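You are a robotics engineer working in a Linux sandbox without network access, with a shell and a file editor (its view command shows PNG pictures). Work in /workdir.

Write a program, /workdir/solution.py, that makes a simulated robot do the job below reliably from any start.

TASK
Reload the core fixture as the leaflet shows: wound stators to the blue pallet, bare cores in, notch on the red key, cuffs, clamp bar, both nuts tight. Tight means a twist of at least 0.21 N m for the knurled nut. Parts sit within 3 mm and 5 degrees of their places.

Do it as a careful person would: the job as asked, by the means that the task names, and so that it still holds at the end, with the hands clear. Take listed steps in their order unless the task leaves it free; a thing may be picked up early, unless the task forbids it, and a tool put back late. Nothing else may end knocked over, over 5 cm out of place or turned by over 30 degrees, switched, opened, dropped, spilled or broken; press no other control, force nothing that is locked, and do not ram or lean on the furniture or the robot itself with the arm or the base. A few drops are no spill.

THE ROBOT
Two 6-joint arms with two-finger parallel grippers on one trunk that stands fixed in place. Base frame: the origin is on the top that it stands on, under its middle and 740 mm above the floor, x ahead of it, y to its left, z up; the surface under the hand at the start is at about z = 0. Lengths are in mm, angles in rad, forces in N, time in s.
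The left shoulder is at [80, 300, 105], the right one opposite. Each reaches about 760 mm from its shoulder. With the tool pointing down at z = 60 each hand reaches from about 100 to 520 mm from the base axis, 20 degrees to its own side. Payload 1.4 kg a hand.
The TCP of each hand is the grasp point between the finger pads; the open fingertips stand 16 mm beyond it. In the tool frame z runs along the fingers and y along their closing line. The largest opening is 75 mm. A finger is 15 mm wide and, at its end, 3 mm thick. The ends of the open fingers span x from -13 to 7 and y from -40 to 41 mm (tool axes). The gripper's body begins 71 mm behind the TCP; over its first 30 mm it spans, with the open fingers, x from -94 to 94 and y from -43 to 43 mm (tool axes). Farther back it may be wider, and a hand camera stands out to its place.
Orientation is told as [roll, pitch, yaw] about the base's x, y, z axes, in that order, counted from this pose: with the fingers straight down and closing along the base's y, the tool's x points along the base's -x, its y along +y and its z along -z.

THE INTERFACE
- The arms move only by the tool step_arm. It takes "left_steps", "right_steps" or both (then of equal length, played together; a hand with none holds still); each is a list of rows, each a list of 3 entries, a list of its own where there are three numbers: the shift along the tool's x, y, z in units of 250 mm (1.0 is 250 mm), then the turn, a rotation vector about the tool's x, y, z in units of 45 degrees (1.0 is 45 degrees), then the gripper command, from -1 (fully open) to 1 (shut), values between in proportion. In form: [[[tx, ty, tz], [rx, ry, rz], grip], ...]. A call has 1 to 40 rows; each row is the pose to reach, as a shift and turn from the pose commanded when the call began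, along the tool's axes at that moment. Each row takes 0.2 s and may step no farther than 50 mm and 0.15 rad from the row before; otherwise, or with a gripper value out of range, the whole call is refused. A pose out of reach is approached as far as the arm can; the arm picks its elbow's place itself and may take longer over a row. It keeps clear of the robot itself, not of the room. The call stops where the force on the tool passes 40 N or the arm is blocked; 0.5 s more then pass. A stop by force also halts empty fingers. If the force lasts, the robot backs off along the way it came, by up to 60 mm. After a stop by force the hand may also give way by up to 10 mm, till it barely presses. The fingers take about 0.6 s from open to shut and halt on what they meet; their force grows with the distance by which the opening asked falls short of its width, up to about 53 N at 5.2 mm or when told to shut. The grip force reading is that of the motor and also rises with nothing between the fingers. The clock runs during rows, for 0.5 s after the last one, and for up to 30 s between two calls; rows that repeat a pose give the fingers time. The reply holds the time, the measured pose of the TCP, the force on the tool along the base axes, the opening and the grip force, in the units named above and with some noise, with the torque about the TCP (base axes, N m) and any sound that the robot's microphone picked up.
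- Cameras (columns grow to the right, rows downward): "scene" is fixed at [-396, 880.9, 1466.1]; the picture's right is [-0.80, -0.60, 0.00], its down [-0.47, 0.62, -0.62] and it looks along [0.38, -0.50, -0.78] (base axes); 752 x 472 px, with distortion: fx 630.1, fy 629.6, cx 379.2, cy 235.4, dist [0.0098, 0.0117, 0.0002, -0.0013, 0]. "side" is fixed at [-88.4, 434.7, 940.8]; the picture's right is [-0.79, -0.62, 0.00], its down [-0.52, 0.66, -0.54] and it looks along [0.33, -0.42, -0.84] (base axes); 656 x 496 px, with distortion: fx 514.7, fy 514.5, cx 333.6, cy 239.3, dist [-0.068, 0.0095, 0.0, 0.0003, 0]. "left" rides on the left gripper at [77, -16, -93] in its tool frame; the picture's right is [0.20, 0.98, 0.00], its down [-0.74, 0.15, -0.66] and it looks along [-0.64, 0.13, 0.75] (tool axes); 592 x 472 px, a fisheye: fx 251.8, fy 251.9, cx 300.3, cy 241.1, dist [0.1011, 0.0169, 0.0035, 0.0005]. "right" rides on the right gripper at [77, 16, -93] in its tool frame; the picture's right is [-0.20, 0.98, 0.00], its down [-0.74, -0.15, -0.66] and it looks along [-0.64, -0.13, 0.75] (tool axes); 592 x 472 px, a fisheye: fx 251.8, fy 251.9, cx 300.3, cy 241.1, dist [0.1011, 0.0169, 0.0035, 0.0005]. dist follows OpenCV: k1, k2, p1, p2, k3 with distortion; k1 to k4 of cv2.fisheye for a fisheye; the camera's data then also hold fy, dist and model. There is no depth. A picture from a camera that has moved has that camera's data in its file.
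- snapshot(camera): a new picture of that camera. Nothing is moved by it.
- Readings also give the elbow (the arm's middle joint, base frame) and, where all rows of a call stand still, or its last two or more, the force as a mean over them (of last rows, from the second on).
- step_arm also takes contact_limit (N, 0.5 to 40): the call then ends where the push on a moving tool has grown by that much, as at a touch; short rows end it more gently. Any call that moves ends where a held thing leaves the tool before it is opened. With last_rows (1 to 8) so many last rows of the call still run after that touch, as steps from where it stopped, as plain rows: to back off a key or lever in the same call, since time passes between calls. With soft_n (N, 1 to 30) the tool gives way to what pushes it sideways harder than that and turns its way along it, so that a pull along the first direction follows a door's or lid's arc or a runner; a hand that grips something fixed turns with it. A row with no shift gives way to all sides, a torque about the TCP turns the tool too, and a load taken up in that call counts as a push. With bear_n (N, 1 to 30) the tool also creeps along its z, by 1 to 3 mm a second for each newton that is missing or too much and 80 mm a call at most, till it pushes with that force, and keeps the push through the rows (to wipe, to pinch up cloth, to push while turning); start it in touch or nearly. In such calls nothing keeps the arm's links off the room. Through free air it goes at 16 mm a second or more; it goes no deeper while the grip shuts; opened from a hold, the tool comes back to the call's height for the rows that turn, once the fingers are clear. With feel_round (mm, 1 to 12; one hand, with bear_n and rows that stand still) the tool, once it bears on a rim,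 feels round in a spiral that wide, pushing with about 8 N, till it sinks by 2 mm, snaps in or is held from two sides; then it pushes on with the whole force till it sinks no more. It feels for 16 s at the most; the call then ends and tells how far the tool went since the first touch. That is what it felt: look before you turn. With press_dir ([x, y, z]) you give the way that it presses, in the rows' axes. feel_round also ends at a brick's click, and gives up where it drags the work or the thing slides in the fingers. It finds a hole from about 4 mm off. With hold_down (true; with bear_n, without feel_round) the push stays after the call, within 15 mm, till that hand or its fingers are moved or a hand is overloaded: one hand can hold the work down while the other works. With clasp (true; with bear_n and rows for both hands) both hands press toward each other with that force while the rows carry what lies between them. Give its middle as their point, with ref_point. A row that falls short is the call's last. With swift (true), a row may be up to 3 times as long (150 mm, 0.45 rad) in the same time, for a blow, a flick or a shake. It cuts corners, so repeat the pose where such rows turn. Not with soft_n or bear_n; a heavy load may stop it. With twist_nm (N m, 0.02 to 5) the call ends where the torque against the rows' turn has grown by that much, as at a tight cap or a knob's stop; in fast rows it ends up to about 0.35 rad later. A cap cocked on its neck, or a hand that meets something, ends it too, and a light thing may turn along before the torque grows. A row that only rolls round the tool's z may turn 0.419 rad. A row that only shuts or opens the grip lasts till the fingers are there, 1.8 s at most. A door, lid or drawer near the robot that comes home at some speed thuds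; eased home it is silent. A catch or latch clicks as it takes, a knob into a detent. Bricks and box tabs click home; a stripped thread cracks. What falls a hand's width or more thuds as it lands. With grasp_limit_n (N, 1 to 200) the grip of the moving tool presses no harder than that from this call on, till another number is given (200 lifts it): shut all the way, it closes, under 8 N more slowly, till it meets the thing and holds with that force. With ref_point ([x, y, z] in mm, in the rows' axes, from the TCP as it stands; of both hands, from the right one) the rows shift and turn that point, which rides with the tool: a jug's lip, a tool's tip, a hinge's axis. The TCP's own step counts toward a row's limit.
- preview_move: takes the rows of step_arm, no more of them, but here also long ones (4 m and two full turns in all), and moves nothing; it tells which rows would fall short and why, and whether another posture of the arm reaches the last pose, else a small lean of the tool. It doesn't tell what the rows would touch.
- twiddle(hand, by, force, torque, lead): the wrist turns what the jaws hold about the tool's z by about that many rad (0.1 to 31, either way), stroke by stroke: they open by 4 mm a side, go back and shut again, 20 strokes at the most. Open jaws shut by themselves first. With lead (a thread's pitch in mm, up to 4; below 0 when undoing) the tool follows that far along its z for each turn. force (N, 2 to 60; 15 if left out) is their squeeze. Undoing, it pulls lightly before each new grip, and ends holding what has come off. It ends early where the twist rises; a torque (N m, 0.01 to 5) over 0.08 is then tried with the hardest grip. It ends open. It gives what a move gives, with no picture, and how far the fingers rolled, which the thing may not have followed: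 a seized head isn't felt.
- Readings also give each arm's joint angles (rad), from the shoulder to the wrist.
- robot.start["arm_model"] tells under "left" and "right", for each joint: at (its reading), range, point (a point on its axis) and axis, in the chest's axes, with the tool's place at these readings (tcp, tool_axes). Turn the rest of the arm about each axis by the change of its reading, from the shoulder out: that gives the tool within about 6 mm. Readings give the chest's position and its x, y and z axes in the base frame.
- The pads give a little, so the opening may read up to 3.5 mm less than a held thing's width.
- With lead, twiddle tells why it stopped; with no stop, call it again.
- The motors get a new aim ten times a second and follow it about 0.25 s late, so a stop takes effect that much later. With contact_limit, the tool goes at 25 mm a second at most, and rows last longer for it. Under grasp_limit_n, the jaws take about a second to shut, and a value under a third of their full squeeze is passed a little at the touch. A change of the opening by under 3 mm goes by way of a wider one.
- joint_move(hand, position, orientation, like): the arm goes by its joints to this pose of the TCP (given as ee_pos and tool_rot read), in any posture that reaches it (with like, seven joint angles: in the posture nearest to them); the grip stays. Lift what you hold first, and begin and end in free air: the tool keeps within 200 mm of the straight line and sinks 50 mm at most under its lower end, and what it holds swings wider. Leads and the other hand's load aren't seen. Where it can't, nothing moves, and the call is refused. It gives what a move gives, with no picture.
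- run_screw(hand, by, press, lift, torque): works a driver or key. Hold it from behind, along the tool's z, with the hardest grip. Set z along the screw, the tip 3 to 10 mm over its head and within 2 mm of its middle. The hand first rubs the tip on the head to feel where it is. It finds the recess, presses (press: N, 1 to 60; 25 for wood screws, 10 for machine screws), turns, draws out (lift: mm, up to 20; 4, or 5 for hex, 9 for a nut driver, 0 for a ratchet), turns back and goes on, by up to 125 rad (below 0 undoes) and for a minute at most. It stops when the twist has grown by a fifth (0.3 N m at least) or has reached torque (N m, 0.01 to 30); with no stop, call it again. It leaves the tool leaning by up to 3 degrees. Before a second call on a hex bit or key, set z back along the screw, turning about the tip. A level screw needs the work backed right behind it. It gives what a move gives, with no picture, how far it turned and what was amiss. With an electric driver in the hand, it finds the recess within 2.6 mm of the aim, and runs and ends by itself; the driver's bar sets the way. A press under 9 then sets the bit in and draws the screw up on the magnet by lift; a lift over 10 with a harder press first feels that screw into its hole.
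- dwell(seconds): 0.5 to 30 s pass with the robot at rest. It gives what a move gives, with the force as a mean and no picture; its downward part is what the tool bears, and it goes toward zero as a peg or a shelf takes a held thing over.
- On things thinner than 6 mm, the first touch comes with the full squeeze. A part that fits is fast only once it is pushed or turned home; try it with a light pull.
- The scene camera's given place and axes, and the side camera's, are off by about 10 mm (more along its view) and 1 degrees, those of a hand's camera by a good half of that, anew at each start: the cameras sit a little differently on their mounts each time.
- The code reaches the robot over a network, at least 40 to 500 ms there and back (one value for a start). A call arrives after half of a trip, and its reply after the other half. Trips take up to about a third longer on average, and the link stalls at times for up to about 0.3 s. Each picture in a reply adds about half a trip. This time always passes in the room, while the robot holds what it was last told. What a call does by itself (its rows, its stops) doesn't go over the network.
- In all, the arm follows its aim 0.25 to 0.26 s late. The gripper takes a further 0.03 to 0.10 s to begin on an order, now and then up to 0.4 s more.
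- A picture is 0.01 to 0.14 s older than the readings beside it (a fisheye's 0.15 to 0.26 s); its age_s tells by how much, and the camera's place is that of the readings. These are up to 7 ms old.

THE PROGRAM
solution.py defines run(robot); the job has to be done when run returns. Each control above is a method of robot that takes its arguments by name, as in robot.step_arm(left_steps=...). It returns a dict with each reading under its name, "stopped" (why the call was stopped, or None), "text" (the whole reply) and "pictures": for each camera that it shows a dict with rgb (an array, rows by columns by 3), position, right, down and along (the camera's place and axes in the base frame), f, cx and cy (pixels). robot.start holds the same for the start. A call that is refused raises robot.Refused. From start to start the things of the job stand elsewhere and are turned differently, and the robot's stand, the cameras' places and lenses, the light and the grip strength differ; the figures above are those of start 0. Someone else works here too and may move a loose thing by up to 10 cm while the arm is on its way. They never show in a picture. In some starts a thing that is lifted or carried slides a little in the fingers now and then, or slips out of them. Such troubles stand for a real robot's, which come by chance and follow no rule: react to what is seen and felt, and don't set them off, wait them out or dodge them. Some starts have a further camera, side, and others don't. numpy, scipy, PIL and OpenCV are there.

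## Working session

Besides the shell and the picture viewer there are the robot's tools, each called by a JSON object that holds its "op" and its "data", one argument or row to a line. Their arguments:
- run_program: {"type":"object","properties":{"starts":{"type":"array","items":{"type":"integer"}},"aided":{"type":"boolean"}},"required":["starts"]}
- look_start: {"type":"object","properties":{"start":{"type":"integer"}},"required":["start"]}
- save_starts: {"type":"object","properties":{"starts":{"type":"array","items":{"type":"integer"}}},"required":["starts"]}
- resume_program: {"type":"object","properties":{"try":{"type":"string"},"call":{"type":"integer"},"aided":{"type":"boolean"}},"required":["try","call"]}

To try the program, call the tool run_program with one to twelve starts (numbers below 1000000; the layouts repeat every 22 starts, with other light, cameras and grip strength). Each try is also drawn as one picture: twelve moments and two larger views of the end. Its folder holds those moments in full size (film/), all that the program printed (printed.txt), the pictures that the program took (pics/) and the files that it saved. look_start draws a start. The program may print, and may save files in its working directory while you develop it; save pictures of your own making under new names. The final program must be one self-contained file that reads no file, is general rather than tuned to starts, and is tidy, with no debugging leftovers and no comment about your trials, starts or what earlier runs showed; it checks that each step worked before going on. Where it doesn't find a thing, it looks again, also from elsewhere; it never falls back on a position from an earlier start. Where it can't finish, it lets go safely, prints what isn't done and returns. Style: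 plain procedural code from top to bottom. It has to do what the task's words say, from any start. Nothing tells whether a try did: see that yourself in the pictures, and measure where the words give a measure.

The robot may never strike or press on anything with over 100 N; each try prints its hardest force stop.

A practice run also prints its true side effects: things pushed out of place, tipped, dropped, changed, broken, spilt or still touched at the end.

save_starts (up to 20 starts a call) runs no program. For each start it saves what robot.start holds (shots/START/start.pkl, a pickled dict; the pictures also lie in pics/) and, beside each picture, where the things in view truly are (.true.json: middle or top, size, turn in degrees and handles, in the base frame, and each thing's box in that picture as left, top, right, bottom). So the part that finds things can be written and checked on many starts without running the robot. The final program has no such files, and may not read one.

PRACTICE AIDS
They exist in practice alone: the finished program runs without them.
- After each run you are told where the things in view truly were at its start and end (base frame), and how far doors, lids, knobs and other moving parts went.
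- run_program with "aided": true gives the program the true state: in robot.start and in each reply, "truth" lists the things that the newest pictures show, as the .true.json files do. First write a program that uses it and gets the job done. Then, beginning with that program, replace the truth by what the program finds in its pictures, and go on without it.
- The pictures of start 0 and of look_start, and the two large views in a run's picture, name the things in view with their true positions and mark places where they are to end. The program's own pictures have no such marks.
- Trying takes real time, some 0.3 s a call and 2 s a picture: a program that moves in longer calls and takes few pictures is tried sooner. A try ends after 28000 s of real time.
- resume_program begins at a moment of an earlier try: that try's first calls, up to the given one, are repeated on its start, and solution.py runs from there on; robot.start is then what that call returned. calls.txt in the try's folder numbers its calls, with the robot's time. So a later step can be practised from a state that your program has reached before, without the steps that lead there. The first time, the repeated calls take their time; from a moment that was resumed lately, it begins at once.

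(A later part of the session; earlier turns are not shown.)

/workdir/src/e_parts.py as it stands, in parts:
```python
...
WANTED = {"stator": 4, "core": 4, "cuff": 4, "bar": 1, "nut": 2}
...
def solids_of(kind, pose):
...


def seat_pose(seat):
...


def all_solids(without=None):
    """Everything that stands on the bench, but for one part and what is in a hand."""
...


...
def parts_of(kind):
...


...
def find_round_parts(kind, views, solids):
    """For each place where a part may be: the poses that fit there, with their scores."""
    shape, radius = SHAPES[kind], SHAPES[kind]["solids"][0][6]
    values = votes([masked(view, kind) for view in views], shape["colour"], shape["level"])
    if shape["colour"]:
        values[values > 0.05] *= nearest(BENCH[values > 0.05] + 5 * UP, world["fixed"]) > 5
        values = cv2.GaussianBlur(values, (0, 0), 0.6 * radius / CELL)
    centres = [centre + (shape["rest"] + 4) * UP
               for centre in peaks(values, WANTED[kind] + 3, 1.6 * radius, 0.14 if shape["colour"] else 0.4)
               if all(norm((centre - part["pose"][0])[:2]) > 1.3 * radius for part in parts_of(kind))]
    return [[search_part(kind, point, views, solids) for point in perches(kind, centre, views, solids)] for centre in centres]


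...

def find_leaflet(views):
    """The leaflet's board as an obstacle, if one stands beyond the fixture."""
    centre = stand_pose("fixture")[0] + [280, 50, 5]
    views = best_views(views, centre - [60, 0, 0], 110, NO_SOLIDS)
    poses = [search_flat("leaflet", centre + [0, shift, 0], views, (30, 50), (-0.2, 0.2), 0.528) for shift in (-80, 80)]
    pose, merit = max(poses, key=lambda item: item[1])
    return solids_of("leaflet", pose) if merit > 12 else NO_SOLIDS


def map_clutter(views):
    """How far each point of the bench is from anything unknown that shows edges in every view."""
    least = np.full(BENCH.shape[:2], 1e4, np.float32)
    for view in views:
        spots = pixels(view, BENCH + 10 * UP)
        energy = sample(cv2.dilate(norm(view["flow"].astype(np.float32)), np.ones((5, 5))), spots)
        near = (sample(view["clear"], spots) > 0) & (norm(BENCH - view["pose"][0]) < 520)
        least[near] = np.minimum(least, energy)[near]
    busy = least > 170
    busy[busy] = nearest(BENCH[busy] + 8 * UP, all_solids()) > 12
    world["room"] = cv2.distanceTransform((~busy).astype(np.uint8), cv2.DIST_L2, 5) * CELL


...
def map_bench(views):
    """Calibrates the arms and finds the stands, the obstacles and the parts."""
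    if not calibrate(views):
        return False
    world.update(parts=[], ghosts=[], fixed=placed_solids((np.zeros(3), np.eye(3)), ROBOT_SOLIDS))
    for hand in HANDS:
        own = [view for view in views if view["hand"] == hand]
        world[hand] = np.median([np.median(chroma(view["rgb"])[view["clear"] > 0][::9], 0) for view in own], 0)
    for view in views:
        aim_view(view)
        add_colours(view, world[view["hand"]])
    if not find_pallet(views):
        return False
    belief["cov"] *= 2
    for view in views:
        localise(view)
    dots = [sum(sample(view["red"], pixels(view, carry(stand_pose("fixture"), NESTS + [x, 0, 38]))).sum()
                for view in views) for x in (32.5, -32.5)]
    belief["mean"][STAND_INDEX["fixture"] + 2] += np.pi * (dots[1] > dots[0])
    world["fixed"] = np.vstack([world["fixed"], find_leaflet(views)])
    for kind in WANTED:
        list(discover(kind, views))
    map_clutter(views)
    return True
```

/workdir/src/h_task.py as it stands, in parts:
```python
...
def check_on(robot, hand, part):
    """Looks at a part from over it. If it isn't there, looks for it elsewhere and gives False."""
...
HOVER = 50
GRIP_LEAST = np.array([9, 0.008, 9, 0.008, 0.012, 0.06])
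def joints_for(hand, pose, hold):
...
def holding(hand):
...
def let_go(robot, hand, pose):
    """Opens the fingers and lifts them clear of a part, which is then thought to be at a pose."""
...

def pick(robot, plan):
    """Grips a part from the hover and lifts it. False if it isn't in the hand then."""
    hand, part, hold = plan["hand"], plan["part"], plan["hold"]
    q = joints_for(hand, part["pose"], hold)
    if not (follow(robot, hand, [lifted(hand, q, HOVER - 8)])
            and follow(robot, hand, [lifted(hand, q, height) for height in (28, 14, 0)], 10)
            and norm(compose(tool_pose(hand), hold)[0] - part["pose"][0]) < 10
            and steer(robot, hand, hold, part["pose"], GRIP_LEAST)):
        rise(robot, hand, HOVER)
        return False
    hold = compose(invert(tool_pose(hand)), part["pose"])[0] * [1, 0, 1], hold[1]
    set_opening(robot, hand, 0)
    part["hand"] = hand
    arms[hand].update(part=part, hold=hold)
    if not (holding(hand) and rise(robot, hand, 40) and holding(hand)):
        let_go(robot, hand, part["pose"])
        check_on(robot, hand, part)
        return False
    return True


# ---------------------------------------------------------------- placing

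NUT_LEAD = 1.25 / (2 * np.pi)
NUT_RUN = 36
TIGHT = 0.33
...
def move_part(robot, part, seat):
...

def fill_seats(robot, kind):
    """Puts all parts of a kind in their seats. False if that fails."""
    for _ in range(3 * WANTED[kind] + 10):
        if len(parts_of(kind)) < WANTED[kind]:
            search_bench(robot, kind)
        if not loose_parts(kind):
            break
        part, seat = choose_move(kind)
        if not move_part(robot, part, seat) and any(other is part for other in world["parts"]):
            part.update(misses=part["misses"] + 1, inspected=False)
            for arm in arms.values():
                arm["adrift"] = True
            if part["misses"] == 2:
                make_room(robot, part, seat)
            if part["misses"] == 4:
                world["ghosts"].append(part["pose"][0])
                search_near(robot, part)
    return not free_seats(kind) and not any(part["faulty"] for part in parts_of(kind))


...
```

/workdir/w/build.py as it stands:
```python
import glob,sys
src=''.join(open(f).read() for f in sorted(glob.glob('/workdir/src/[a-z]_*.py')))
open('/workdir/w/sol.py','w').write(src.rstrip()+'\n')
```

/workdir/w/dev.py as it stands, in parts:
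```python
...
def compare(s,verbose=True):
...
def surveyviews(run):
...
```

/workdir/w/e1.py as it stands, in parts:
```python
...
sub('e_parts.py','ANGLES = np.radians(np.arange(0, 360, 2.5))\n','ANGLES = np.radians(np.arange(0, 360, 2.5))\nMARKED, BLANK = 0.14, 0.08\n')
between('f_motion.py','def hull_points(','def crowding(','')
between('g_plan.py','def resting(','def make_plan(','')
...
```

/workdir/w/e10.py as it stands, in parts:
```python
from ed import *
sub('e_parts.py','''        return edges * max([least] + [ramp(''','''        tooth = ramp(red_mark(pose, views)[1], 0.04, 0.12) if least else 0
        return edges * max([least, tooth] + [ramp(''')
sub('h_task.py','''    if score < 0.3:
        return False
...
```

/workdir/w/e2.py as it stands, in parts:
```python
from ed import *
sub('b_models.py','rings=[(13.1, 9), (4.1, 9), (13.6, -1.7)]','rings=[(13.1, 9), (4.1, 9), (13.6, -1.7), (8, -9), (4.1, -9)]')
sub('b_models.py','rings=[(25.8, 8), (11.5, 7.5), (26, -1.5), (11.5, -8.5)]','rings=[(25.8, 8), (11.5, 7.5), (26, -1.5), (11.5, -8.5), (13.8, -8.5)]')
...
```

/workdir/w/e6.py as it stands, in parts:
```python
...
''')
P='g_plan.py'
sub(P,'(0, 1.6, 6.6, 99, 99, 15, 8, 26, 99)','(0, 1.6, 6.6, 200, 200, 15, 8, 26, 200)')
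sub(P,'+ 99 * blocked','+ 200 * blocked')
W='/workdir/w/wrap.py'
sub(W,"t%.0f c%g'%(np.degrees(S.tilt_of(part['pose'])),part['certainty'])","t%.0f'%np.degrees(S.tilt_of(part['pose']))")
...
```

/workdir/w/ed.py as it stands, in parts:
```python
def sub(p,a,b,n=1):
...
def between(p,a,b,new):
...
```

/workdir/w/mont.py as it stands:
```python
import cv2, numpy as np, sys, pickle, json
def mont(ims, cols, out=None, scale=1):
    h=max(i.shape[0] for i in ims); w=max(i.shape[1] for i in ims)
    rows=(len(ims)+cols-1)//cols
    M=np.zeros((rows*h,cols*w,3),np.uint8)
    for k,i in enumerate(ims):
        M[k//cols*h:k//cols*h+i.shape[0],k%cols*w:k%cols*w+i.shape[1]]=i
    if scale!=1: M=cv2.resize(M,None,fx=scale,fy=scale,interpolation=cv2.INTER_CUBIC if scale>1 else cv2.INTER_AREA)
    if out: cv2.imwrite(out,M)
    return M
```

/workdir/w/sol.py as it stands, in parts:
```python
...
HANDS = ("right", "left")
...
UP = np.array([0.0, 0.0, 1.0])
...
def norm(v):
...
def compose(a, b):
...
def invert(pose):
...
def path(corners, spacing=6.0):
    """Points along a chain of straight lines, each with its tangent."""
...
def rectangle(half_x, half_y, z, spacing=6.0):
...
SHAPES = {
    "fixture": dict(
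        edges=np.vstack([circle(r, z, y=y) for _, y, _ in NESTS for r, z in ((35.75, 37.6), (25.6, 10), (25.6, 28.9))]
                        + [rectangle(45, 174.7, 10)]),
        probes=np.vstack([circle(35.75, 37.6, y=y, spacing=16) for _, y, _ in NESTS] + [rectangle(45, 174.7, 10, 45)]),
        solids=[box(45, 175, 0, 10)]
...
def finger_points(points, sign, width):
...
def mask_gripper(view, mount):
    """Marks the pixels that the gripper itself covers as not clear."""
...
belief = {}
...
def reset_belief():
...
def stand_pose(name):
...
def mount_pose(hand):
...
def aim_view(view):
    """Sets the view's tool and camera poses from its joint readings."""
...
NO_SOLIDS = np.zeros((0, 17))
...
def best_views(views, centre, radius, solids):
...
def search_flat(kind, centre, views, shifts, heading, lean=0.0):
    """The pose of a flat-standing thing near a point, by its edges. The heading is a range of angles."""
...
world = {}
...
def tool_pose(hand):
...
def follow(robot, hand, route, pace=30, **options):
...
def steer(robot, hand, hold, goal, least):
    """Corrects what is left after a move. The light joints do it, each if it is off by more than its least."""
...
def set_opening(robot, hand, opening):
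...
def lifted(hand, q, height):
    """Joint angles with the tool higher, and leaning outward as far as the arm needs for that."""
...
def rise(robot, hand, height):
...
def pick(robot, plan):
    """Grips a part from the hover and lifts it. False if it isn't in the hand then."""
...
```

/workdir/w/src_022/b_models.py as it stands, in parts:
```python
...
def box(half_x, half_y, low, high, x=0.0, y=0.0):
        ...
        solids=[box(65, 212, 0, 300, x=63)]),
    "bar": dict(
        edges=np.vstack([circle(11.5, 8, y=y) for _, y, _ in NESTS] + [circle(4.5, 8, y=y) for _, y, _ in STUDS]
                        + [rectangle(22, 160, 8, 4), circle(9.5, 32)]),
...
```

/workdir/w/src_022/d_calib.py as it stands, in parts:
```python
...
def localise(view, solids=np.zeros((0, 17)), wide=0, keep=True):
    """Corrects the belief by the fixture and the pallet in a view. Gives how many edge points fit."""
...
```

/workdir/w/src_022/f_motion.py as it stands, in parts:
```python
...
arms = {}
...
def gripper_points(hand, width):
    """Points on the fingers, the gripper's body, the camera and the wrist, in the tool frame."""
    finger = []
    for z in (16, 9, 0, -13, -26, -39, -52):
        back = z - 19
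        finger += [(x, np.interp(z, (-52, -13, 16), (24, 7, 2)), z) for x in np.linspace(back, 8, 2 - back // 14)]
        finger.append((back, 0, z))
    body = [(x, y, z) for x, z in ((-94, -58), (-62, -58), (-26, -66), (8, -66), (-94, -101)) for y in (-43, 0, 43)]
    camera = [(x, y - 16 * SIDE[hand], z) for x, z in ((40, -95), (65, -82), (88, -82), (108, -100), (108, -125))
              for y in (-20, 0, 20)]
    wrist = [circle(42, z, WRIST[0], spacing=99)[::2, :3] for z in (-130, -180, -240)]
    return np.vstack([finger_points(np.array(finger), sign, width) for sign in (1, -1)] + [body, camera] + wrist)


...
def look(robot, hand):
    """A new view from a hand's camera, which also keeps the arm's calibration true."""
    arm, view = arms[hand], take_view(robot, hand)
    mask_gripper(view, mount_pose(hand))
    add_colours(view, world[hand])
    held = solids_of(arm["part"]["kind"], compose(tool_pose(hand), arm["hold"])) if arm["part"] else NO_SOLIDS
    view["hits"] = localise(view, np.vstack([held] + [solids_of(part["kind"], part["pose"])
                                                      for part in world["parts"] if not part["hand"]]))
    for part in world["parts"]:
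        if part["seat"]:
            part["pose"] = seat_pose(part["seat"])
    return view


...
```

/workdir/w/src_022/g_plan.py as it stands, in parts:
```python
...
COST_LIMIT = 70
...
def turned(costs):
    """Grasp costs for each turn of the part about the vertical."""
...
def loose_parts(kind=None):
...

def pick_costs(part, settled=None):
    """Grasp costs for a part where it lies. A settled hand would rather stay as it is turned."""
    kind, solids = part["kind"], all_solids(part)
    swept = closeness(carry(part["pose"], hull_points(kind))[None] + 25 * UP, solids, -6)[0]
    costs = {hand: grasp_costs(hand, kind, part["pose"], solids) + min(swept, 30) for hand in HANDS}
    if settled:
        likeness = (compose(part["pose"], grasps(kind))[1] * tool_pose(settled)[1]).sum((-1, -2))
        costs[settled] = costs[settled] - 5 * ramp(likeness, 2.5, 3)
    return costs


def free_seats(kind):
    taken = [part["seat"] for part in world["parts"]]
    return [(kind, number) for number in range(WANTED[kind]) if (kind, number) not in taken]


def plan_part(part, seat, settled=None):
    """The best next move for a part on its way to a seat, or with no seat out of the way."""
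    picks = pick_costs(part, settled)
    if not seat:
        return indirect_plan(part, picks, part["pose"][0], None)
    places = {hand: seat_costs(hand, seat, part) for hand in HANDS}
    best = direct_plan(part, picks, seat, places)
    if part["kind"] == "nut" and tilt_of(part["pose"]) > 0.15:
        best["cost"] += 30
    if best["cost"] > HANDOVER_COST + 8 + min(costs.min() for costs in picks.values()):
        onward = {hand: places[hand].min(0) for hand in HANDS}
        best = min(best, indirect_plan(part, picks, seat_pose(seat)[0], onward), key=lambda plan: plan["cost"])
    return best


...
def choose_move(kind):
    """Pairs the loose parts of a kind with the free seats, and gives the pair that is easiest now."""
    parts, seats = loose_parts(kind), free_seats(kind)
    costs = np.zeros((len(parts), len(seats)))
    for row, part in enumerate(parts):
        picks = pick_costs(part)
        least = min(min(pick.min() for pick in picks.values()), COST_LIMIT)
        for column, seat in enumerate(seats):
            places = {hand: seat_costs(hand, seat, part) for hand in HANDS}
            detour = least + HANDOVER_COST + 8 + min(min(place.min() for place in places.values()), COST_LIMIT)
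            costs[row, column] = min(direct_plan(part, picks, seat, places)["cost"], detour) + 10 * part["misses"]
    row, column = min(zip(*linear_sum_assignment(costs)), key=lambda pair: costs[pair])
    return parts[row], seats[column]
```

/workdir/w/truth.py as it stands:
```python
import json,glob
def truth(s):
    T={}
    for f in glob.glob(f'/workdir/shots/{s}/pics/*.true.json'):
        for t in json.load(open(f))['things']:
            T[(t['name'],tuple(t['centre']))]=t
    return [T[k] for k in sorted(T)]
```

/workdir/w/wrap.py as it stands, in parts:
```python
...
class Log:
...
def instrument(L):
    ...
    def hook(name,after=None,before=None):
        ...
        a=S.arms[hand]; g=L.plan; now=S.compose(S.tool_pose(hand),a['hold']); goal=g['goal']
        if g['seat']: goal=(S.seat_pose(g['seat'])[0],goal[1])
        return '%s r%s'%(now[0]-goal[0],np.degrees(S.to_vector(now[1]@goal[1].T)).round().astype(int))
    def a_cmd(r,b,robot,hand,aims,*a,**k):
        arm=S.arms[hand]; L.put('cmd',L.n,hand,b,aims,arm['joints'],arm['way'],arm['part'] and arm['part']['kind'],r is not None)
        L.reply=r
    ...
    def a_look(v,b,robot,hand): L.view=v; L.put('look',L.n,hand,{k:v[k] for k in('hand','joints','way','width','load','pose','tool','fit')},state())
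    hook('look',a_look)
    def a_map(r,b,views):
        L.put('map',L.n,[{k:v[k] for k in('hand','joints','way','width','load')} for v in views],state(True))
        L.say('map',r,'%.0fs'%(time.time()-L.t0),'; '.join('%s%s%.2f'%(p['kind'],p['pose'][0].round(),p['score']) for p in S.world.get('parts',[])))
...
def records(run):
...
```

View /workdir/w/a.png

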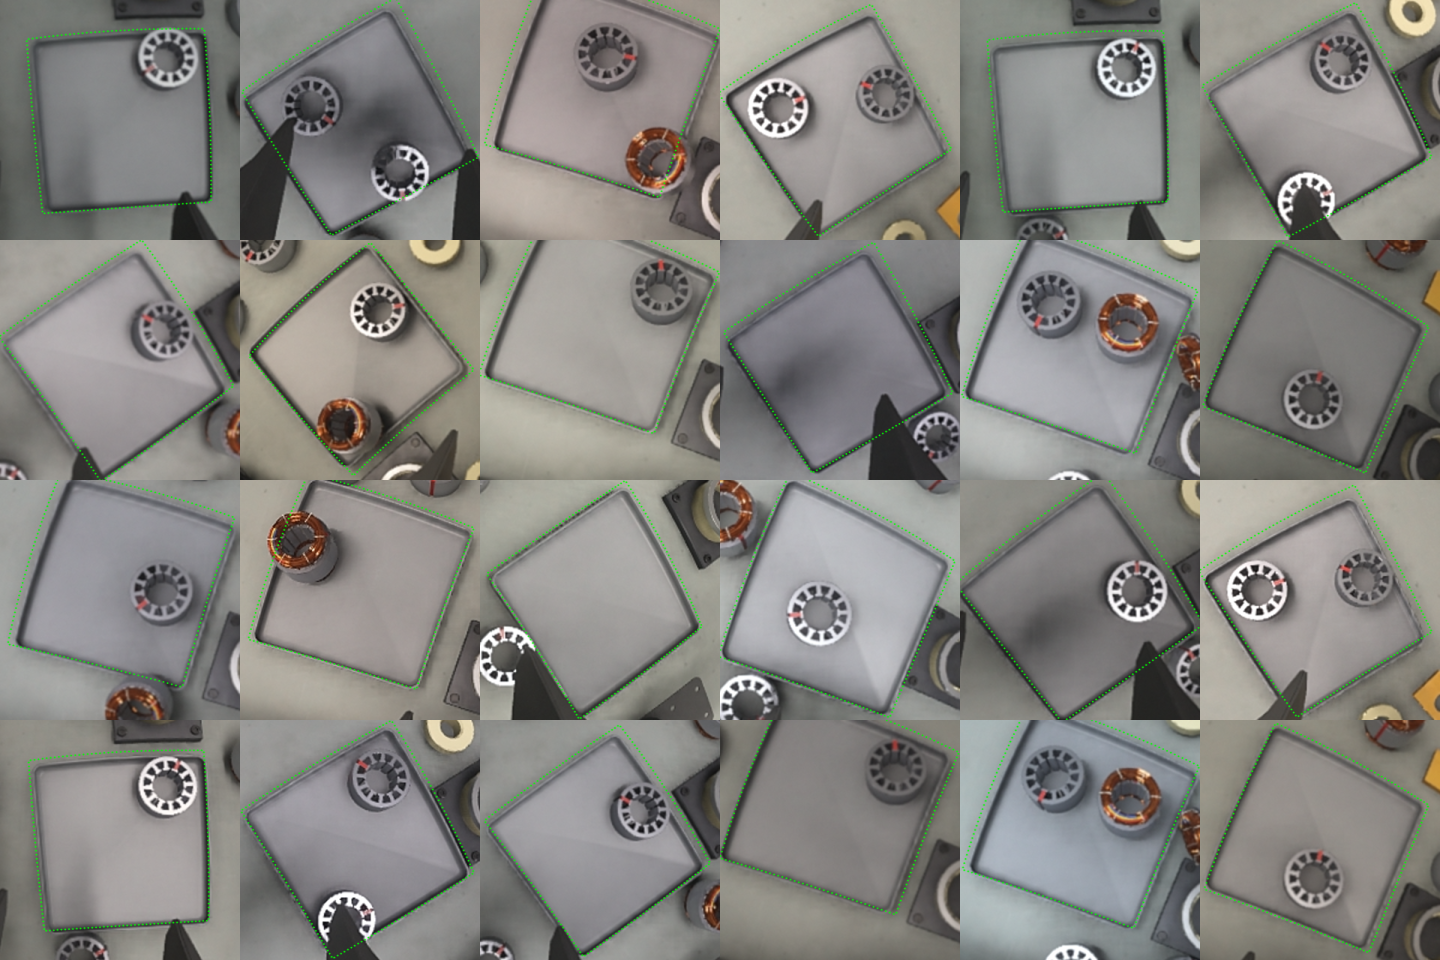

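```bash
cd /workdir/w; cat > t85.py <<'E'
from dev import *
import glob,os
runs=sorted(os.path.basename(d) for d in glob.glob('../runs/02[02]_*'))[::3]
M=0
for run in runs:
    V=surveyviews(run)[:16]
    for r in records(run):
        if r[0]=='map': belief.update(r[3]['belief']); world.update(r[3]['world']); break
    for v in V: mask_gripper(v,mount_pose(v['hand'])); aim_view(v)
    c=stand_pose('fixture')[0]+[45,280,0]; W=best_views(V,c,90,NO_SOLIDS); m=np.zeros((7,4))
    for i,h in enumerate(range(81,88)):
        for j,z in enumerate((4,7,10,13)):
            SHAPES['tray']=dict(probes=rectangle(h,h,z,2*h/14.5)); m[i,j]=search_flat('tray',c,W,(30,25),(-.2,.2))[1]
    M=M+m
print(M/len(runs))
E
python t85.py
```

```text
[[102.6 107.9 110.2 109.7]
 [108.4 111.8 112.5 111.2]
 [111.9 113.7 113.4 111.3]
 [113.3 114.  112.9 110. ]
 [113.4 113.  111.  106.9]
 [111.7 110.7 107.6 102.6]
 [109.3 107.2 103.2  97.3]]
```

```bash
cd /workdir/w; cp -r ../src src_023pre; cat > e11.py <<'E'
from ed import *
sub('b_models.py','''    "bar": dict(
        edges=''','''    "tray": dict(
        probes=rectangle(84, 84, 7, 12),
        solids=[box(87.5, 87.5, 0, 4.5)] + [solid for side in (-85.5, 85.5)
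                                            for solid in (box(2, 87.5, 0, 14, x=side), box(87.5, 2, 0, 14, y=side))]),
    "bar": dict(
        edges=''')
between('e_parts.py','def find_leaflet(views):','def map_clutter','''def find_obstacle(kind, views, centre, lean, least):
    """The solids of the leaflet's board or of the tray, if its edges show with some least merit near a point."""
    views = best_views(views, centre - [60, 0, 0], 110, NO_SOLIDS)
    poses = [search_flat(kind, centre + [x, y, 0], views, (25, 45), (-0.2, 0.2), lean) for x in (-30, 30) for y in (-70, 70)]
    pose, merit = max(poses, key=lambda item: item[1])
    return solids_of(kind, pose) if merit > least else NO_SOLIDS


''')
sub('e_parts.py','''    world["fixed"] = np.vstack([world["fixed"], find_leaflet(views)])
''','''    for kind, offset, lean, least in (("leaflet", [280, 50, 5], 0.528, 12), ("tray", [55, 280, 0], 0, 50)):
        world["fixed"] = np.vstack([world["fixed"], find_obstacle(kind, views, stand_pose("fixture")[0] + offset, lean, least)])
''')
sub('e_parts.py','BENCH[values > 0.05] + 5 * UP, world["fixed"]) > 5','BENCH[values > 0.05] + 20 * UP, world["fixed"]) > 5')
sub('f_motion.py','''    """Points on the fingers, the gripper's body, the camera and the wrist, in the tool frame."""''','''    """Points on the fingers, on the way of their tips as they shut, on the gripper's body, the camera and the wrist."""''')
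sub('f_motion.py','''    return np.vstack([finger_points(np.array(finger), sign, width) for sign in (1, -1)] + [body, camera] + wrist)''',
'''    finger += [(x, y, 16) for x in (-3, 8) for y in (-3, -6)]
    return np.vstack([finger_points(np.array(finger), sign, width) for sign in (1, -1)] + [body, camera] + wrist)''')
sub('g_plan.py','''def pick_costs(part, settled=None):
    """Grasp costs for a part where it lies. A settled hand would rather stay as it is turned."""
    kind, solids = part["kind"], all_solids(part)''','''def pick_costs(part, settled=None, added=NO_SOLIDS):
    """Grasp costs for a part where it lies, maybe with solids added. A settled hand would rather stay as it is turned."""
    kind, solids = part["kind"], np.vstack([all_solids(part), added])''')
sub('g_plan.py','''def free_seats(kind):''','''def cheapest(costs):
    return min(costs[hand].min() for hand in HANDS)


def free_seats(kind):''')
sub('g_plan.py','min(costs.min() for costs in picks.values())','cheapest(picks)')
sub('g_plan.py','min(min(pick.min() for pick in picks.values()), COST_LIMIT)','min(cheapest(picks), COST_LIMIT)')
sub('g_plan.py','min(min(place.min() for place in places.values()), COST_LIMIT)','min(cheapest(places), COST_LIMIT)')
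E
python e11.py; cat > t86.py <<'E'
from dev import *
import glob,os
runs=sys.argv[1:]
for run in runs:
    s=int(run.split('start')[1]); V=surveyviews(run)[:16]; reset_belief(); t0=time.time(); ok=map_bench(V)
    for r in records(run):
        if r[0]=='map': arms.update(r[3]['arms']); break
    F=world['fixed'][7:]; print(s,'L%d'%(s%22),'%.0fs'%(time.time()-t0),len(F),(F[[0,1],:2]-stand_pose('fixture')[0][:2]).round().ravel(),' '.join('%.2f'%min([p['score'] for p in parts_of(k)],default=0) for k in WANTED),compare(s),flush=True)
    pickle.dump((belief,world,arms),open('maps/L%d.pkl'%(s%22),'wb'))
    o=[]
    for kind in WANTED:
        filled=np.vstack([solids_of(kind,seat_pose(seat)) for seat in free_seats(kind)])
        for p in loose_parts():
            later=cheapest(pick_costs(p,None,filled))
            if later>15 and later>(now:=cheapest(pick_costs(p)))+4: o.append('%s:%s%s %.0f>%.0f'%(kind,p['kind'],p['pose'][0][:2].astype(int),now,later))
        for p,seat in zip(loose_parts(kind),free_seats(kind)): p.update(seat=seat,pose=seat_pose(seat))
    if o: print('     ','; '.join(o))
E
mkdir -p maps; python build.py; R=$(cd ../runs; ls -d 020_* 022_start2{66,67,70,71,72} ); (python t86.py $(echo $R | cut -d' ' -f1-9) > o1.txt 2>&1 &  python t86.py $(echo $R | cut -d' ' -f10-) > o2.txt 2>&1; wait); cat o1.txt o2.txt | cut -c1-330
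```

```text
230 L10 27s 6 [409. -93.  38. 279.] 0.49 0.54 0.72 0.91 0.64 
231 L11 24s 6 [404.  37.  59. 330.] 0.50 0.60 0.69 0.90 0.67 core s0.71 e[-1, 1, -3] dt0 dy-1
232 L12 26s 6 [434.   9.  46. 280.] 0.49 0.52 0.76 0.90 0.73 
233 L13 29s 6 [429. -27. 135. 273.] 0.47 0.53 0.70 0.88 0.67 
234 L14 26s 6 [414.  84.  35. 279.] 0.57 0.52 0.74 0.91 0.46 
      core:cuff[ 173 -256] 13>24
235 L15 28s 6 [ 426. -113.   46.  263.] 0.51 0.54 0.64 0.83 0.32 nut s0.32 e[0, -1, -2] dt-26 dy0
236 L16 30s 6 [397. -55.  35. 278.] 0.47 0.48 0.68 0.82 0.49 MISS nut [377.0, -345.0, 9.0]; stator s0.53 e[1, 0, 4] dt0 dy0
237 L17 34s 6 [412.  47.  41. 277.] 0.55 0.63 0.77 0.85 0.71 cuff s0.78 e[1, 0, -1] dt-6 dy0
238 L18 37s 6 [ 416. -128.   43.  279.] 0.47 0.55 0.70 0.83 0.41 nut s0.41 e[0, 0, -1] dt0 dy0; MISS cuff [364.0, -29.0, 9.0]
239 L19 27s 6 [445.  -6.  55. 268.] 0.48 0.59 0.73 0.91 0.70 core s0.71 e[0, -1, 0] dt0 dy-119
240 L20 28s 6 [384. 107.  41. 281.] 0.56 0.58 0.74 0.91 0.76 
241 L21 26s 6 [379. -41.  44. 279.] 0.32 0.53 0.70 0.87 0.71 stator s0.32 e[1, -1, 0] dt0 dy0
      core:nut[ 180 -333] 17>26; cuff:nut[ 180 -333] 26>35; bar:nut[ 180 -333] 35>53
266 L2 29s 6 [382. 124.  47. 280.] 0.51 0.48 0.74 0.81 0.71 
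267 L3 27s 6 [419.  70.  43. 291.] 0.38 0.58 0.68 0.90 0.75 MISS cuff [325.0, 55.0, 9.0]; stator s0.44 e[-3, 0, 1] dt-8 dy0; stator s0.38 e[2, 0, 0] dt0 dy0
270 L6 29s 6 [411.  92. -17. 301.] 0.56 0.59 0.76 0.82 0.70 cuff s0.76 e[-1, -1, 0] dt-9 dy0
271 L7 31s 6 [413.  36.  14. 263.] 0.50 0.51 0.67 0.88 0.68 
272 L8 37s 6 [435.  22.  57. 277.] 0.59 0.57 0.77 0.88 0.39 nut s0.39 e[1, -1, 1] dt11 dy0; MISS cuff [320.0, -44.0, 9.0]
```

```bash
cd /workdir/w; cat > e12.py <<'E'
from ed import *
between('h_task.py','def pick(robot, plan):','# ---------------------------------------------------------------- placing','''def pick(robot, plan):
    """Grips a part from the hover and lifts it. False if it isn't in the hand then, or not alone."""
    hand, part, hold = plan["hand"], plan["part"], plan["hold"]
    arm, q = arms[hand], joints_for(hand, part["pose"], hold)
    if not (follow(robot, hand, [lifted(hand, q, HOVER - 8)])
            and follow(robot, hand, [lifted(hand, q, height) for height in (28, 14, 0)], 10)
            and norm(compose(tool_pose(hand), hold)[0] - part["pose"][0]) < 10
            and steer(robot, hand, hold, part["pose"], GRIP_LEAST)):
        arm["blocked"].append(q)
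        rise(robot, hand, HOVER)
        return False
    hold = compose(invert(tool_pose(hand)), part["pose"])[0] * [1, 0, 1], hold[1]
    alone = set_opening(robot, hand, 0) < SHAPES[part["kind"]]["width"] + 1.2 + 0.6 * part["misses"]
    part["hand"] = hand
    arm.update(part=part, hold=hold)
    if not alone:
        arm["blocked"].append(q)
    if not (alone and holding(hand) and rise(robot, hand, 40) and holding(hand)):
        let_go(robot, hand, part["pose"])
        check_on(robot, hand, part)
        return False
    return True


''')
sub('h_task.py','''def fill_seats(robot, kind):
    """Puts all parts of a kind in their seats. False if that fails."""
''','''def clear_ahead(robot, kind):
    """Moves aside the other parts that would be boxed in once the seats of a kind are filled."""
    filled = np.vstack([solids_of(kind, seat_pose(seat)) for seat in free_seats(kind)])
    for part in loose_parts():
        if part["kind"] != kind and cheapest(pick_costs(part, None, filled)) > max(20, cheapest(pick_costs(part)) + 5):
            move_part(robot, part, None)


def fill_seats(robot, kind):
    """Puts all parts of a kind in their seats. False if that fails."""
    clear_ahead(robot, kind)
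''')
E
python e12.py; python build.py; cat fake.py | head -60; cat ../src/d_calib.py
```

```text
from dev import *
import wrap, os
class Fake:
    class Refused(Exception): pass
    def __init__(s):
        s.p={h:(np.array([398.,295*SIDE[h],118]),TOOL_DOWN.copy()) for h in HANDS}; s.w={h:75. for h in HANDS}; s.start=s.r(); s.rows=0
    def r(s):
        d=dict(stopped=None,text='',pictures={},clock=0)
        for h in HANDS:
            q=chain_angles(h,s.p[h])-(friction(h,chain_angles(h,s.p[h]))*arms[h]['way']+sag(h,chain_angles(h,s.p[h])) if arms and belief else 0); p=chain(h,q)[0]
            d.update({h+'_ee_pos':p[0].tolist(),h+'_tool_rot':Rotation.from_matrix(p[1]@TOOL_DOWN).as_euler('xyz').tolist(),h+'_gripper_width':s.w[h],h+'_contact_force':[0,0,0],h+'_wrist_torque':[0,0,.6 if getattr(s,'shuts',0)>8 else .07],h+'_grasp_force':0})
        return d
    def step_arm(s,**k):
        for h in HANDS:
            R=k.get(h+'_steps')
            if not R: continue
            assert len(R)<=40; last=(np.zeros(3),np.eye(3)); s.rows+=len(R)
            for t,r,g in R:
                n=(np.array(t)*250,from_vector(np.array(r)*np.pi/4)); assert norm(n[0]-last[0])<50 and norm(to_vector(n[1]@last[1].T))<.15 and abs(g)<=1; last=n
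            s.shuts=getattr(s,'shuts',0)+(g==1 and s.w[h]>40) if 'plan' in s.L.__dict__ and s.L.plan['part']['kind']=='nut' and s.w[h]<50 else 0
            s.p[h]=compose(s.p[h],last); s.w[h]=max((1-g)*37.5,SHAPES[s.L.plan['part']['kind']]['width']-1.5 if 'plan' in s.L.__dict__ and g==1 else 0)
        return s.r()
    def joint_move(s,hand,position,orientation): s.p[hand]=(np.array(position),Rotation.from_euler('xyz',orientation).as_matrix()@TOOL_DOWN); return s.r()
    def twiddle(s,**k): return dict(s.r(),text='twist rose',stopped='twist')
    def snapshot(s,camera): return dict(stopped=None,text='',pictures={camera:PIC})
PIC=[d for d in pickle.load(open('/workdir/runs/007_start112/log.pkl','rb')) if d['kind']=='snap' and d['h']=='right'][2]['pictures']['right']
def fmap(views):
    b,w=pickle.load(open(f'/workdir/w/map{sys.argv[1]}.pkl','rb')); belief.update(b); world.update(w); [p.update(faulty=False,inspected=False,odd=p["kind"] in("bar","nut")) for p in world['parts']]; return True
def floc(view,*a,**k): aim_view(view); view['fit']=(0,0,0); return 0
sol.fit_part=lambda kind,pose,*a,**k:(pose,.9); sol.headed=lambda k,p,*a:p; sol.rested=lambda k,p,s,*a:(p,s); sol.lead_marks=lambda *a:.3; sol.red_mark=lambda *a:(0,.3); sol.quality=lambda *a:.9; sol.search_part=lambda *a:(None,0); sol.map_bench=fmap; sol.localise=floc; sol.track_part=lambda kind,pose,*a,**k:(pose,.9)
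_sn=sol.start_nut; sol.start_nut=lambda *a:_sn(*a) or True
os.makedirs('/tmp/fk',exist_ok=True); os.chdir('/tmp/fk')
if __name__=='__main__':
    F=Fake()
    def work(L): F.L=L; sol.run(L)
    wrap.guarded(F,sol,work); print(F.rows,'rows')
# ---------------------------------------------------------------- calibration

# One Gaussian belief holds six numbers each for an arm's joint offsets, their play, their passing errors,
# the camera's place on the gripper and the place of the arm's foot, and then where the two stands are.
ARM_INDEX = {"right": 0, "left": 30}
OFFSET, PLAY, PASSING, MOUNT, FOOT = range(0, 30, 6)
STAND_INDEX = {"fixture": 60, "pallet": 63}
PASSING_ERROR = 0.002
TRUST = 0.3
FLEX = np.array([0, 2, 1, 10, 10, 0]) * 1e-6
GRIPPER_MIDDLE, GRIPPER_WEIGHT = np.array([-30.0, 0.0, -110.0]), 10.0
belief = {}


def foot_point(hand):
    return np.array([60, 300 * SIDE[hand], 0])


def reset_belief():
    arm_mean = np.r_[np.zeros(6), [-0.0012] * 6, np.zeros(16), -0.018, 0]
    arm_spread = np.r_[[0.035] * 6, [0.0012] * 6, [PASSING_ERROR] * 6, [0.7] * 3, [0.0025] * 3, 2, 3, 2, 0.004, 0.004, 0]
    shared = np.vstack([np.vstack([np.zeros((FOOT, 6)), lever(foot_point(hand))]) for hand in HANDS] + [np.zeros((6, 6))])
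    belief["mean"] = np.r_[arm_mean, arm_mean, 245, -40, 0, 280, -330, 0]
    belief["cov"] = (np.diag(np.r_[arm_spread, arm_spread, 25, 130, 0.07, 100, 200, 0.3]**2 + 1e-10)
                     + shared * np.array([0, 0, 3, 0.006, 0.009, 0])**2 @ shared.T)
    belief["joints"] = {hand: np.zeros(6) for hand in HANDS}
    belief["stands"] = ["fixture"]


def arm_numbers(hand, first):
    return belief["mean"][ARM_INDEX[hand] + first:][:6]


def stand_pose(name):
    x, y, yaw = belief["mean"][STAND_INDEX[name]:][:3]
    return np.array([x, y, 0.0]), turn(2, yaw)


def mount_pose(hand):
    return nudge(nominal_mount(hand), arm_numbers(hand, MOUNT))


def readings_pose(hand):
    """The frame in which an arm's readings are given."""
    return compose(nudge((foot_point(hand), np.eye(3)), arm_numbers(hand, FOOT)), (-foot_point(hand), np.eye(3)))


def forward(hand, q):
    """The tool's pose at one or many sets of true joint angles, and a point and the axis of each joint."""
    frame, (tool, points, axes) = readings_pose(hand), chain(hand, q)
    return compose(frame, tool), carry(frame, points), axes @ frame[1].T


def inverse(hand, pose):
    return chain_angles(hand, compose(invert(readings_pose(hand)), pose))


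def jacobian(hand, q, point):
    """How a point of the tool frame shifts, and the tool turns, as each joint turns."""
    tool, points, axes = forward(hand, q)
    return np.vstack([cross(axes, tool[0] + tool[1] @ point - points).T, axes.T])


def joint_error(hand, q, way, load):
    """True less read joint angles, given the way in which each joint moved last and the weight in the hand."""
    weight = GRIPPER_WEIGHT + load
    flex = FLEX * weight * jacobian(hand, q, GRIPPER_MIDDLE * GRIPPER_WEIGHT / weight)[2]
    return arm_numbers(hand, OFFSET) + arm_numbers(hand, PLAY) * way + arm_numbers(hand, PASSING) - flex


def corrected(hand, joints, way, load):
    return joints + joint_error(hand, joints + arm_numbers(hand, OFFSET), way, load)


def aim_view(view):
    """Sets the view's tool and camera poses from its joint readings."""
    hand = view["hand"]
    view["tool"], view["points"], view["axes"] = forward(hand, corrected(hand, view["joints"], view["way"], view["load"]))
    view["pose"] = compose(view["tool"], mount_pose(hand))


def stand_basis(view, name, centre):
    """How a stand seems to shift at the centre, and to turn, for a change of each number of the belief."""
    joints = np.vstack([cross(view["axes"], centre - view["points"]).T, view["axes"].T])
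    mount = lever(centre - view["pose"][0]) @ np.kron(np.eye(2), view["tool"][1])
    foot = lever(centre - foot_point(view["hand"]))
    basis = np.zeros((6, len(belief["mean"])))
    basis[:, ARM_INDEX[view["hand"]]:][:, :30] = -np.hstack([joints, joints * view["way"], joints, mount, foot])
    basis[:, STAND_INDEX[name]:][:, :3] = lever(centre - stand_pose(name)[0])[:, [0, 1, 5]]
    return basis


def fit_mount(hand, views):
    """Finds the camera's place on the gripper from the outline of the open fingers."""
    view = dict(views[0], pose=nominal_mount(hand))
    for key in ("edge", "flow"):
        view[key] = np.mean([v[key] for v in views], 0, dtype=np.float32)
    chains = [finger_points(np.array(chain), sign, view["width"])
              for sign, finger in zip((-SIDE[hand], SIDE[hand]), FINGER_EDGES) for chain in finger]
    edges = np.vstack([path(chain, 2.0) for chain in chains])
    factor = np.zeros((6, 6))
    factor[:3, :3], factor[3:, 3:] = view["pose"][1] * [7, 7, 16], 0.01 * np.eye(3)
    poses = nudge((np.zeros(3), np.eye(3)), np.random.default_rng(0).normal(size=(32000, 6)) * [1, 1, 1, 0, 0, 0] @ factor.T)
    (shift, _), _ = evolve(lambda poses: edge_merit(view, poses, edges[::2]).sum(1), poses, np.diag([1.5] * 3 + [0] * 3), 6)
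    step, prior = np.r_[-shift, 0, 0, 0], np.linalg.inv(factor @ factor.T)
    for reach in (3, 2, 2, 1.5, 1, 1, 1):
        view["pose"] = nudge(nominal_mount(hand), step)
        info, pull, seen, hits = match_edges(view, edges[:, :3], edges[:, 3:], view["pose"][0], reach)
        step -= np.linalg.solve(info + prior, pull + prior @ step)
    arm_numbers(hand, MOUNT)[:] = step
    return hits / max(seen, 1)


def shown_edges(view, name, solids):
    """The points and tangents of a stand's edges that a view should show."""
    cover = np.vstack([solids] + [placed_solids(stand_pose(other), SHAPES[other]["solids"]) for other in belief["stands"]])
    edges = np.hstack(placed_edges(stand_pose(name), SHAPES[name]["edges"]))
    edges = edges[sample(view["clear"], pixels(view, edges[:, :3])) > 0]
    return edges[~hidden(edges[:, :3], view["pose"][0], cover)]


def search_stands(view, probes, count):
    """The middle of some edge points and its pose in the camera's frame, searched as far as the belief leaves it open."""
    centre = probes[:, :3].mean(0)
    basis, probes = stand_basis(view, "fixture", centre), probes - np.r_[centre, 0, 0, 0]
    factor = np.linalg.cholesky(1.5 * basis @ belief["cov"] @ basis.T + np.diag([3, 3, 3, 0.008, 0.008, 0.008])**2)
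    poses = nudge((centre, np.eye(3)), np.random.default_rng(0).normal(size=(count, 6)) @ factor.T)
    spread = np.minimum(0.5 * norm(factor), [3, 3, 5, 0.03, 0.03, 0.02])
    pose, _ = evolve(lambda poses: edge_merit(view, poses, probes).sum(1), poses, np.diag(spread), 7, min(400, count // 8))
    return centre, compose(invert(view["pose"]), pose)


def fit_belief(view, solids, found=None):
    """The belief that fits the stands' edges best, starting at a found pose or else at the present belief."""
    start, prior = belief["mean"], np.linalg.inv(belief["cov"])
    fixture = stand_pose("fixture")
    for reach in (0, 0, 0) * bool(found) + (3, 2, 1.5, 1, 1):
        info, pull, seen, hits = prior.copy(), prior @ (start - belief["mean"]), 0, 0
        for name in belief["stands"] if reach else ["fixture"]:
            if reach:
                edges, centre = shown_edges(view, name, solids), stand_pose(name)[0]
                weight, push, count, good = match_edges(view, edges[:, :3], edges[:, 3:], centre, reach)
                seen, hits = seen + count, hits + good
            else:
                centre, rot = compose(compose(stand_pose(name), invert(fixture)), (found[0], np.eye(3)))
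                weight = np.diag([10, 10, 3, 1e4, 1e5, 1e5])
                push = weight @ difference(compose(view["pose"], found[1]), (centre, rot))
            basis = stand_basis(view, name, centre)
            info, pull = info + TRUST * basis.T @ weight @ basis, pull + TRUST * basis.T @ push
        belief["mean"] = belief["mean"] + np.linalg.solve(info, pull)
        aim_view(view)
    mean, belief["mean"] = belief["mean"], start
    aim_view(view)
    return dict(mean=mean, info=info, seen=seen, hits=hits, surprise=(mean - start) @ prior @ (mean - start))


def localise(view, solids=np.zeros((0, 17)), wide=0, keep=True):
    """Corrects the belief by the fixture and the pallet in a view. Gives how many edge points fit."""
    hand, fade = view["hand"], np.ones(len(belief["mean"]))
    fade[ARM_INDEX[hand] + PASSING:][:6] = 0.9 * np.exp(-norm(view["joints"] - belief["joints"][hand]))
    belief["joints"][hand] = view["joints"]
    belief["mean"] = belief["mean"] * fade
    belief["cov"] = belief["cov"] * np.outer(fade, fade) + np.diag(1 - fade**2) * PASSING_ERROR**2
    aim_view(view)
    if wide:
        probes = np.hstack(placed_edges(stand_pose("fixture"), SHAPES["fixture"]["probes"]))
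        fit = fit_belief(view, solids, search_stands(view, probes, wide))
    else:
        fit = fit_belief(view, solids)
        probes = np.vstack([shown_edges(view, name, solids) for name in belief["stands"]])
        if len(probes) > 80 and fit["hits"] < 0.7 * fit["seen"]:
            other = fit_belief(view, solids, search_stands(view, probes[::1 + len(probes) // 170], 1600))
            fit = max(fit, other, key=lambda option: option["hits"] - option["surprise"])
    view["fit"] = (fit["seen"], fit["hits"], fit["surprise"])
    good = fit["hits"] > max(25, 0.4 * fit["seen"]) + fit["surprise"]
    if good and keep:
        belief.update(mean=fit["mean"], cov=np.linalg.inv(fit["info"]))
        aim_view(view)
    return fit["hits"] * good


def calibrate(views):
    """Calibrates both arms from the survey's views, the one that shows the fixture best first."""
    for hand in HANDS:
        own = [view for view in views if view["hand"] == hand]
        if fit_mount(hand, [view for view in own if view["width"] > 70]) < 0.6:
            return False
        for view in own:
            mask_gripper(view, mount_pose(hand))
            aim_view(view)
    for hand in HANDS:
        facing = [view for view in views if view["hand"] == hand and abs(view["tool"][0][1]) < 190]
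        hits = [localise(view, wide=12000, keep=False) for view in facing]
        if max(hits) < 200 or not localise(facing[np.argmax(hits)], wide=12000):
            return False
        for k in np.argsort(hits)[-2::-1]:
            localise(facing[k], wide=3200)
    return True
```

```bash
cd /workdir/w; cat > e13.py <<'E'
from ed import *
sub('d_calib.py','''    view["fit"] = (fit["seen"], fit["hits"], fit["surprise"])
''','')
sub('f_motion.py','''    view["hits"] = localise(view, np.vstack([held] + [solids_of(part["kind"], part["pose"])
                                                      for part in world["parts"] if not part["hand"]]))
''','''    localise(view, np.vstack([held] + [solids_of(part["kind"], part["pose"]) for part in world["parts"] if not part["hand"]]))
''')
sub('/workdir/w/wrap.py',"    hook('look',a_look)\n","    hook('look',a_look)\n    hook('fit_belief',lambda r,b,view,*a:view.update(fit=max([view.get('fit',(0,0,1e9)),(r['seen'],r['hits'],r['surprise'])],key=lambda f:f[1]-f[2])))\n")
E
python e13.py; python build.py; timeout 500 python fake.py 131 | tail -3; tail -3 /tmp/fk/trace.txt | cut -c1-200; cp devsol.py ../solution.py
```

```text
The fixture is reloaded.
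3542 rows
[349]  tighten True
[352] SEATED nut s0.90 [0. 0. 0.] [0. 0. 0.] loc[0 0 0] 
[353] end 79s real 109s cpu
```

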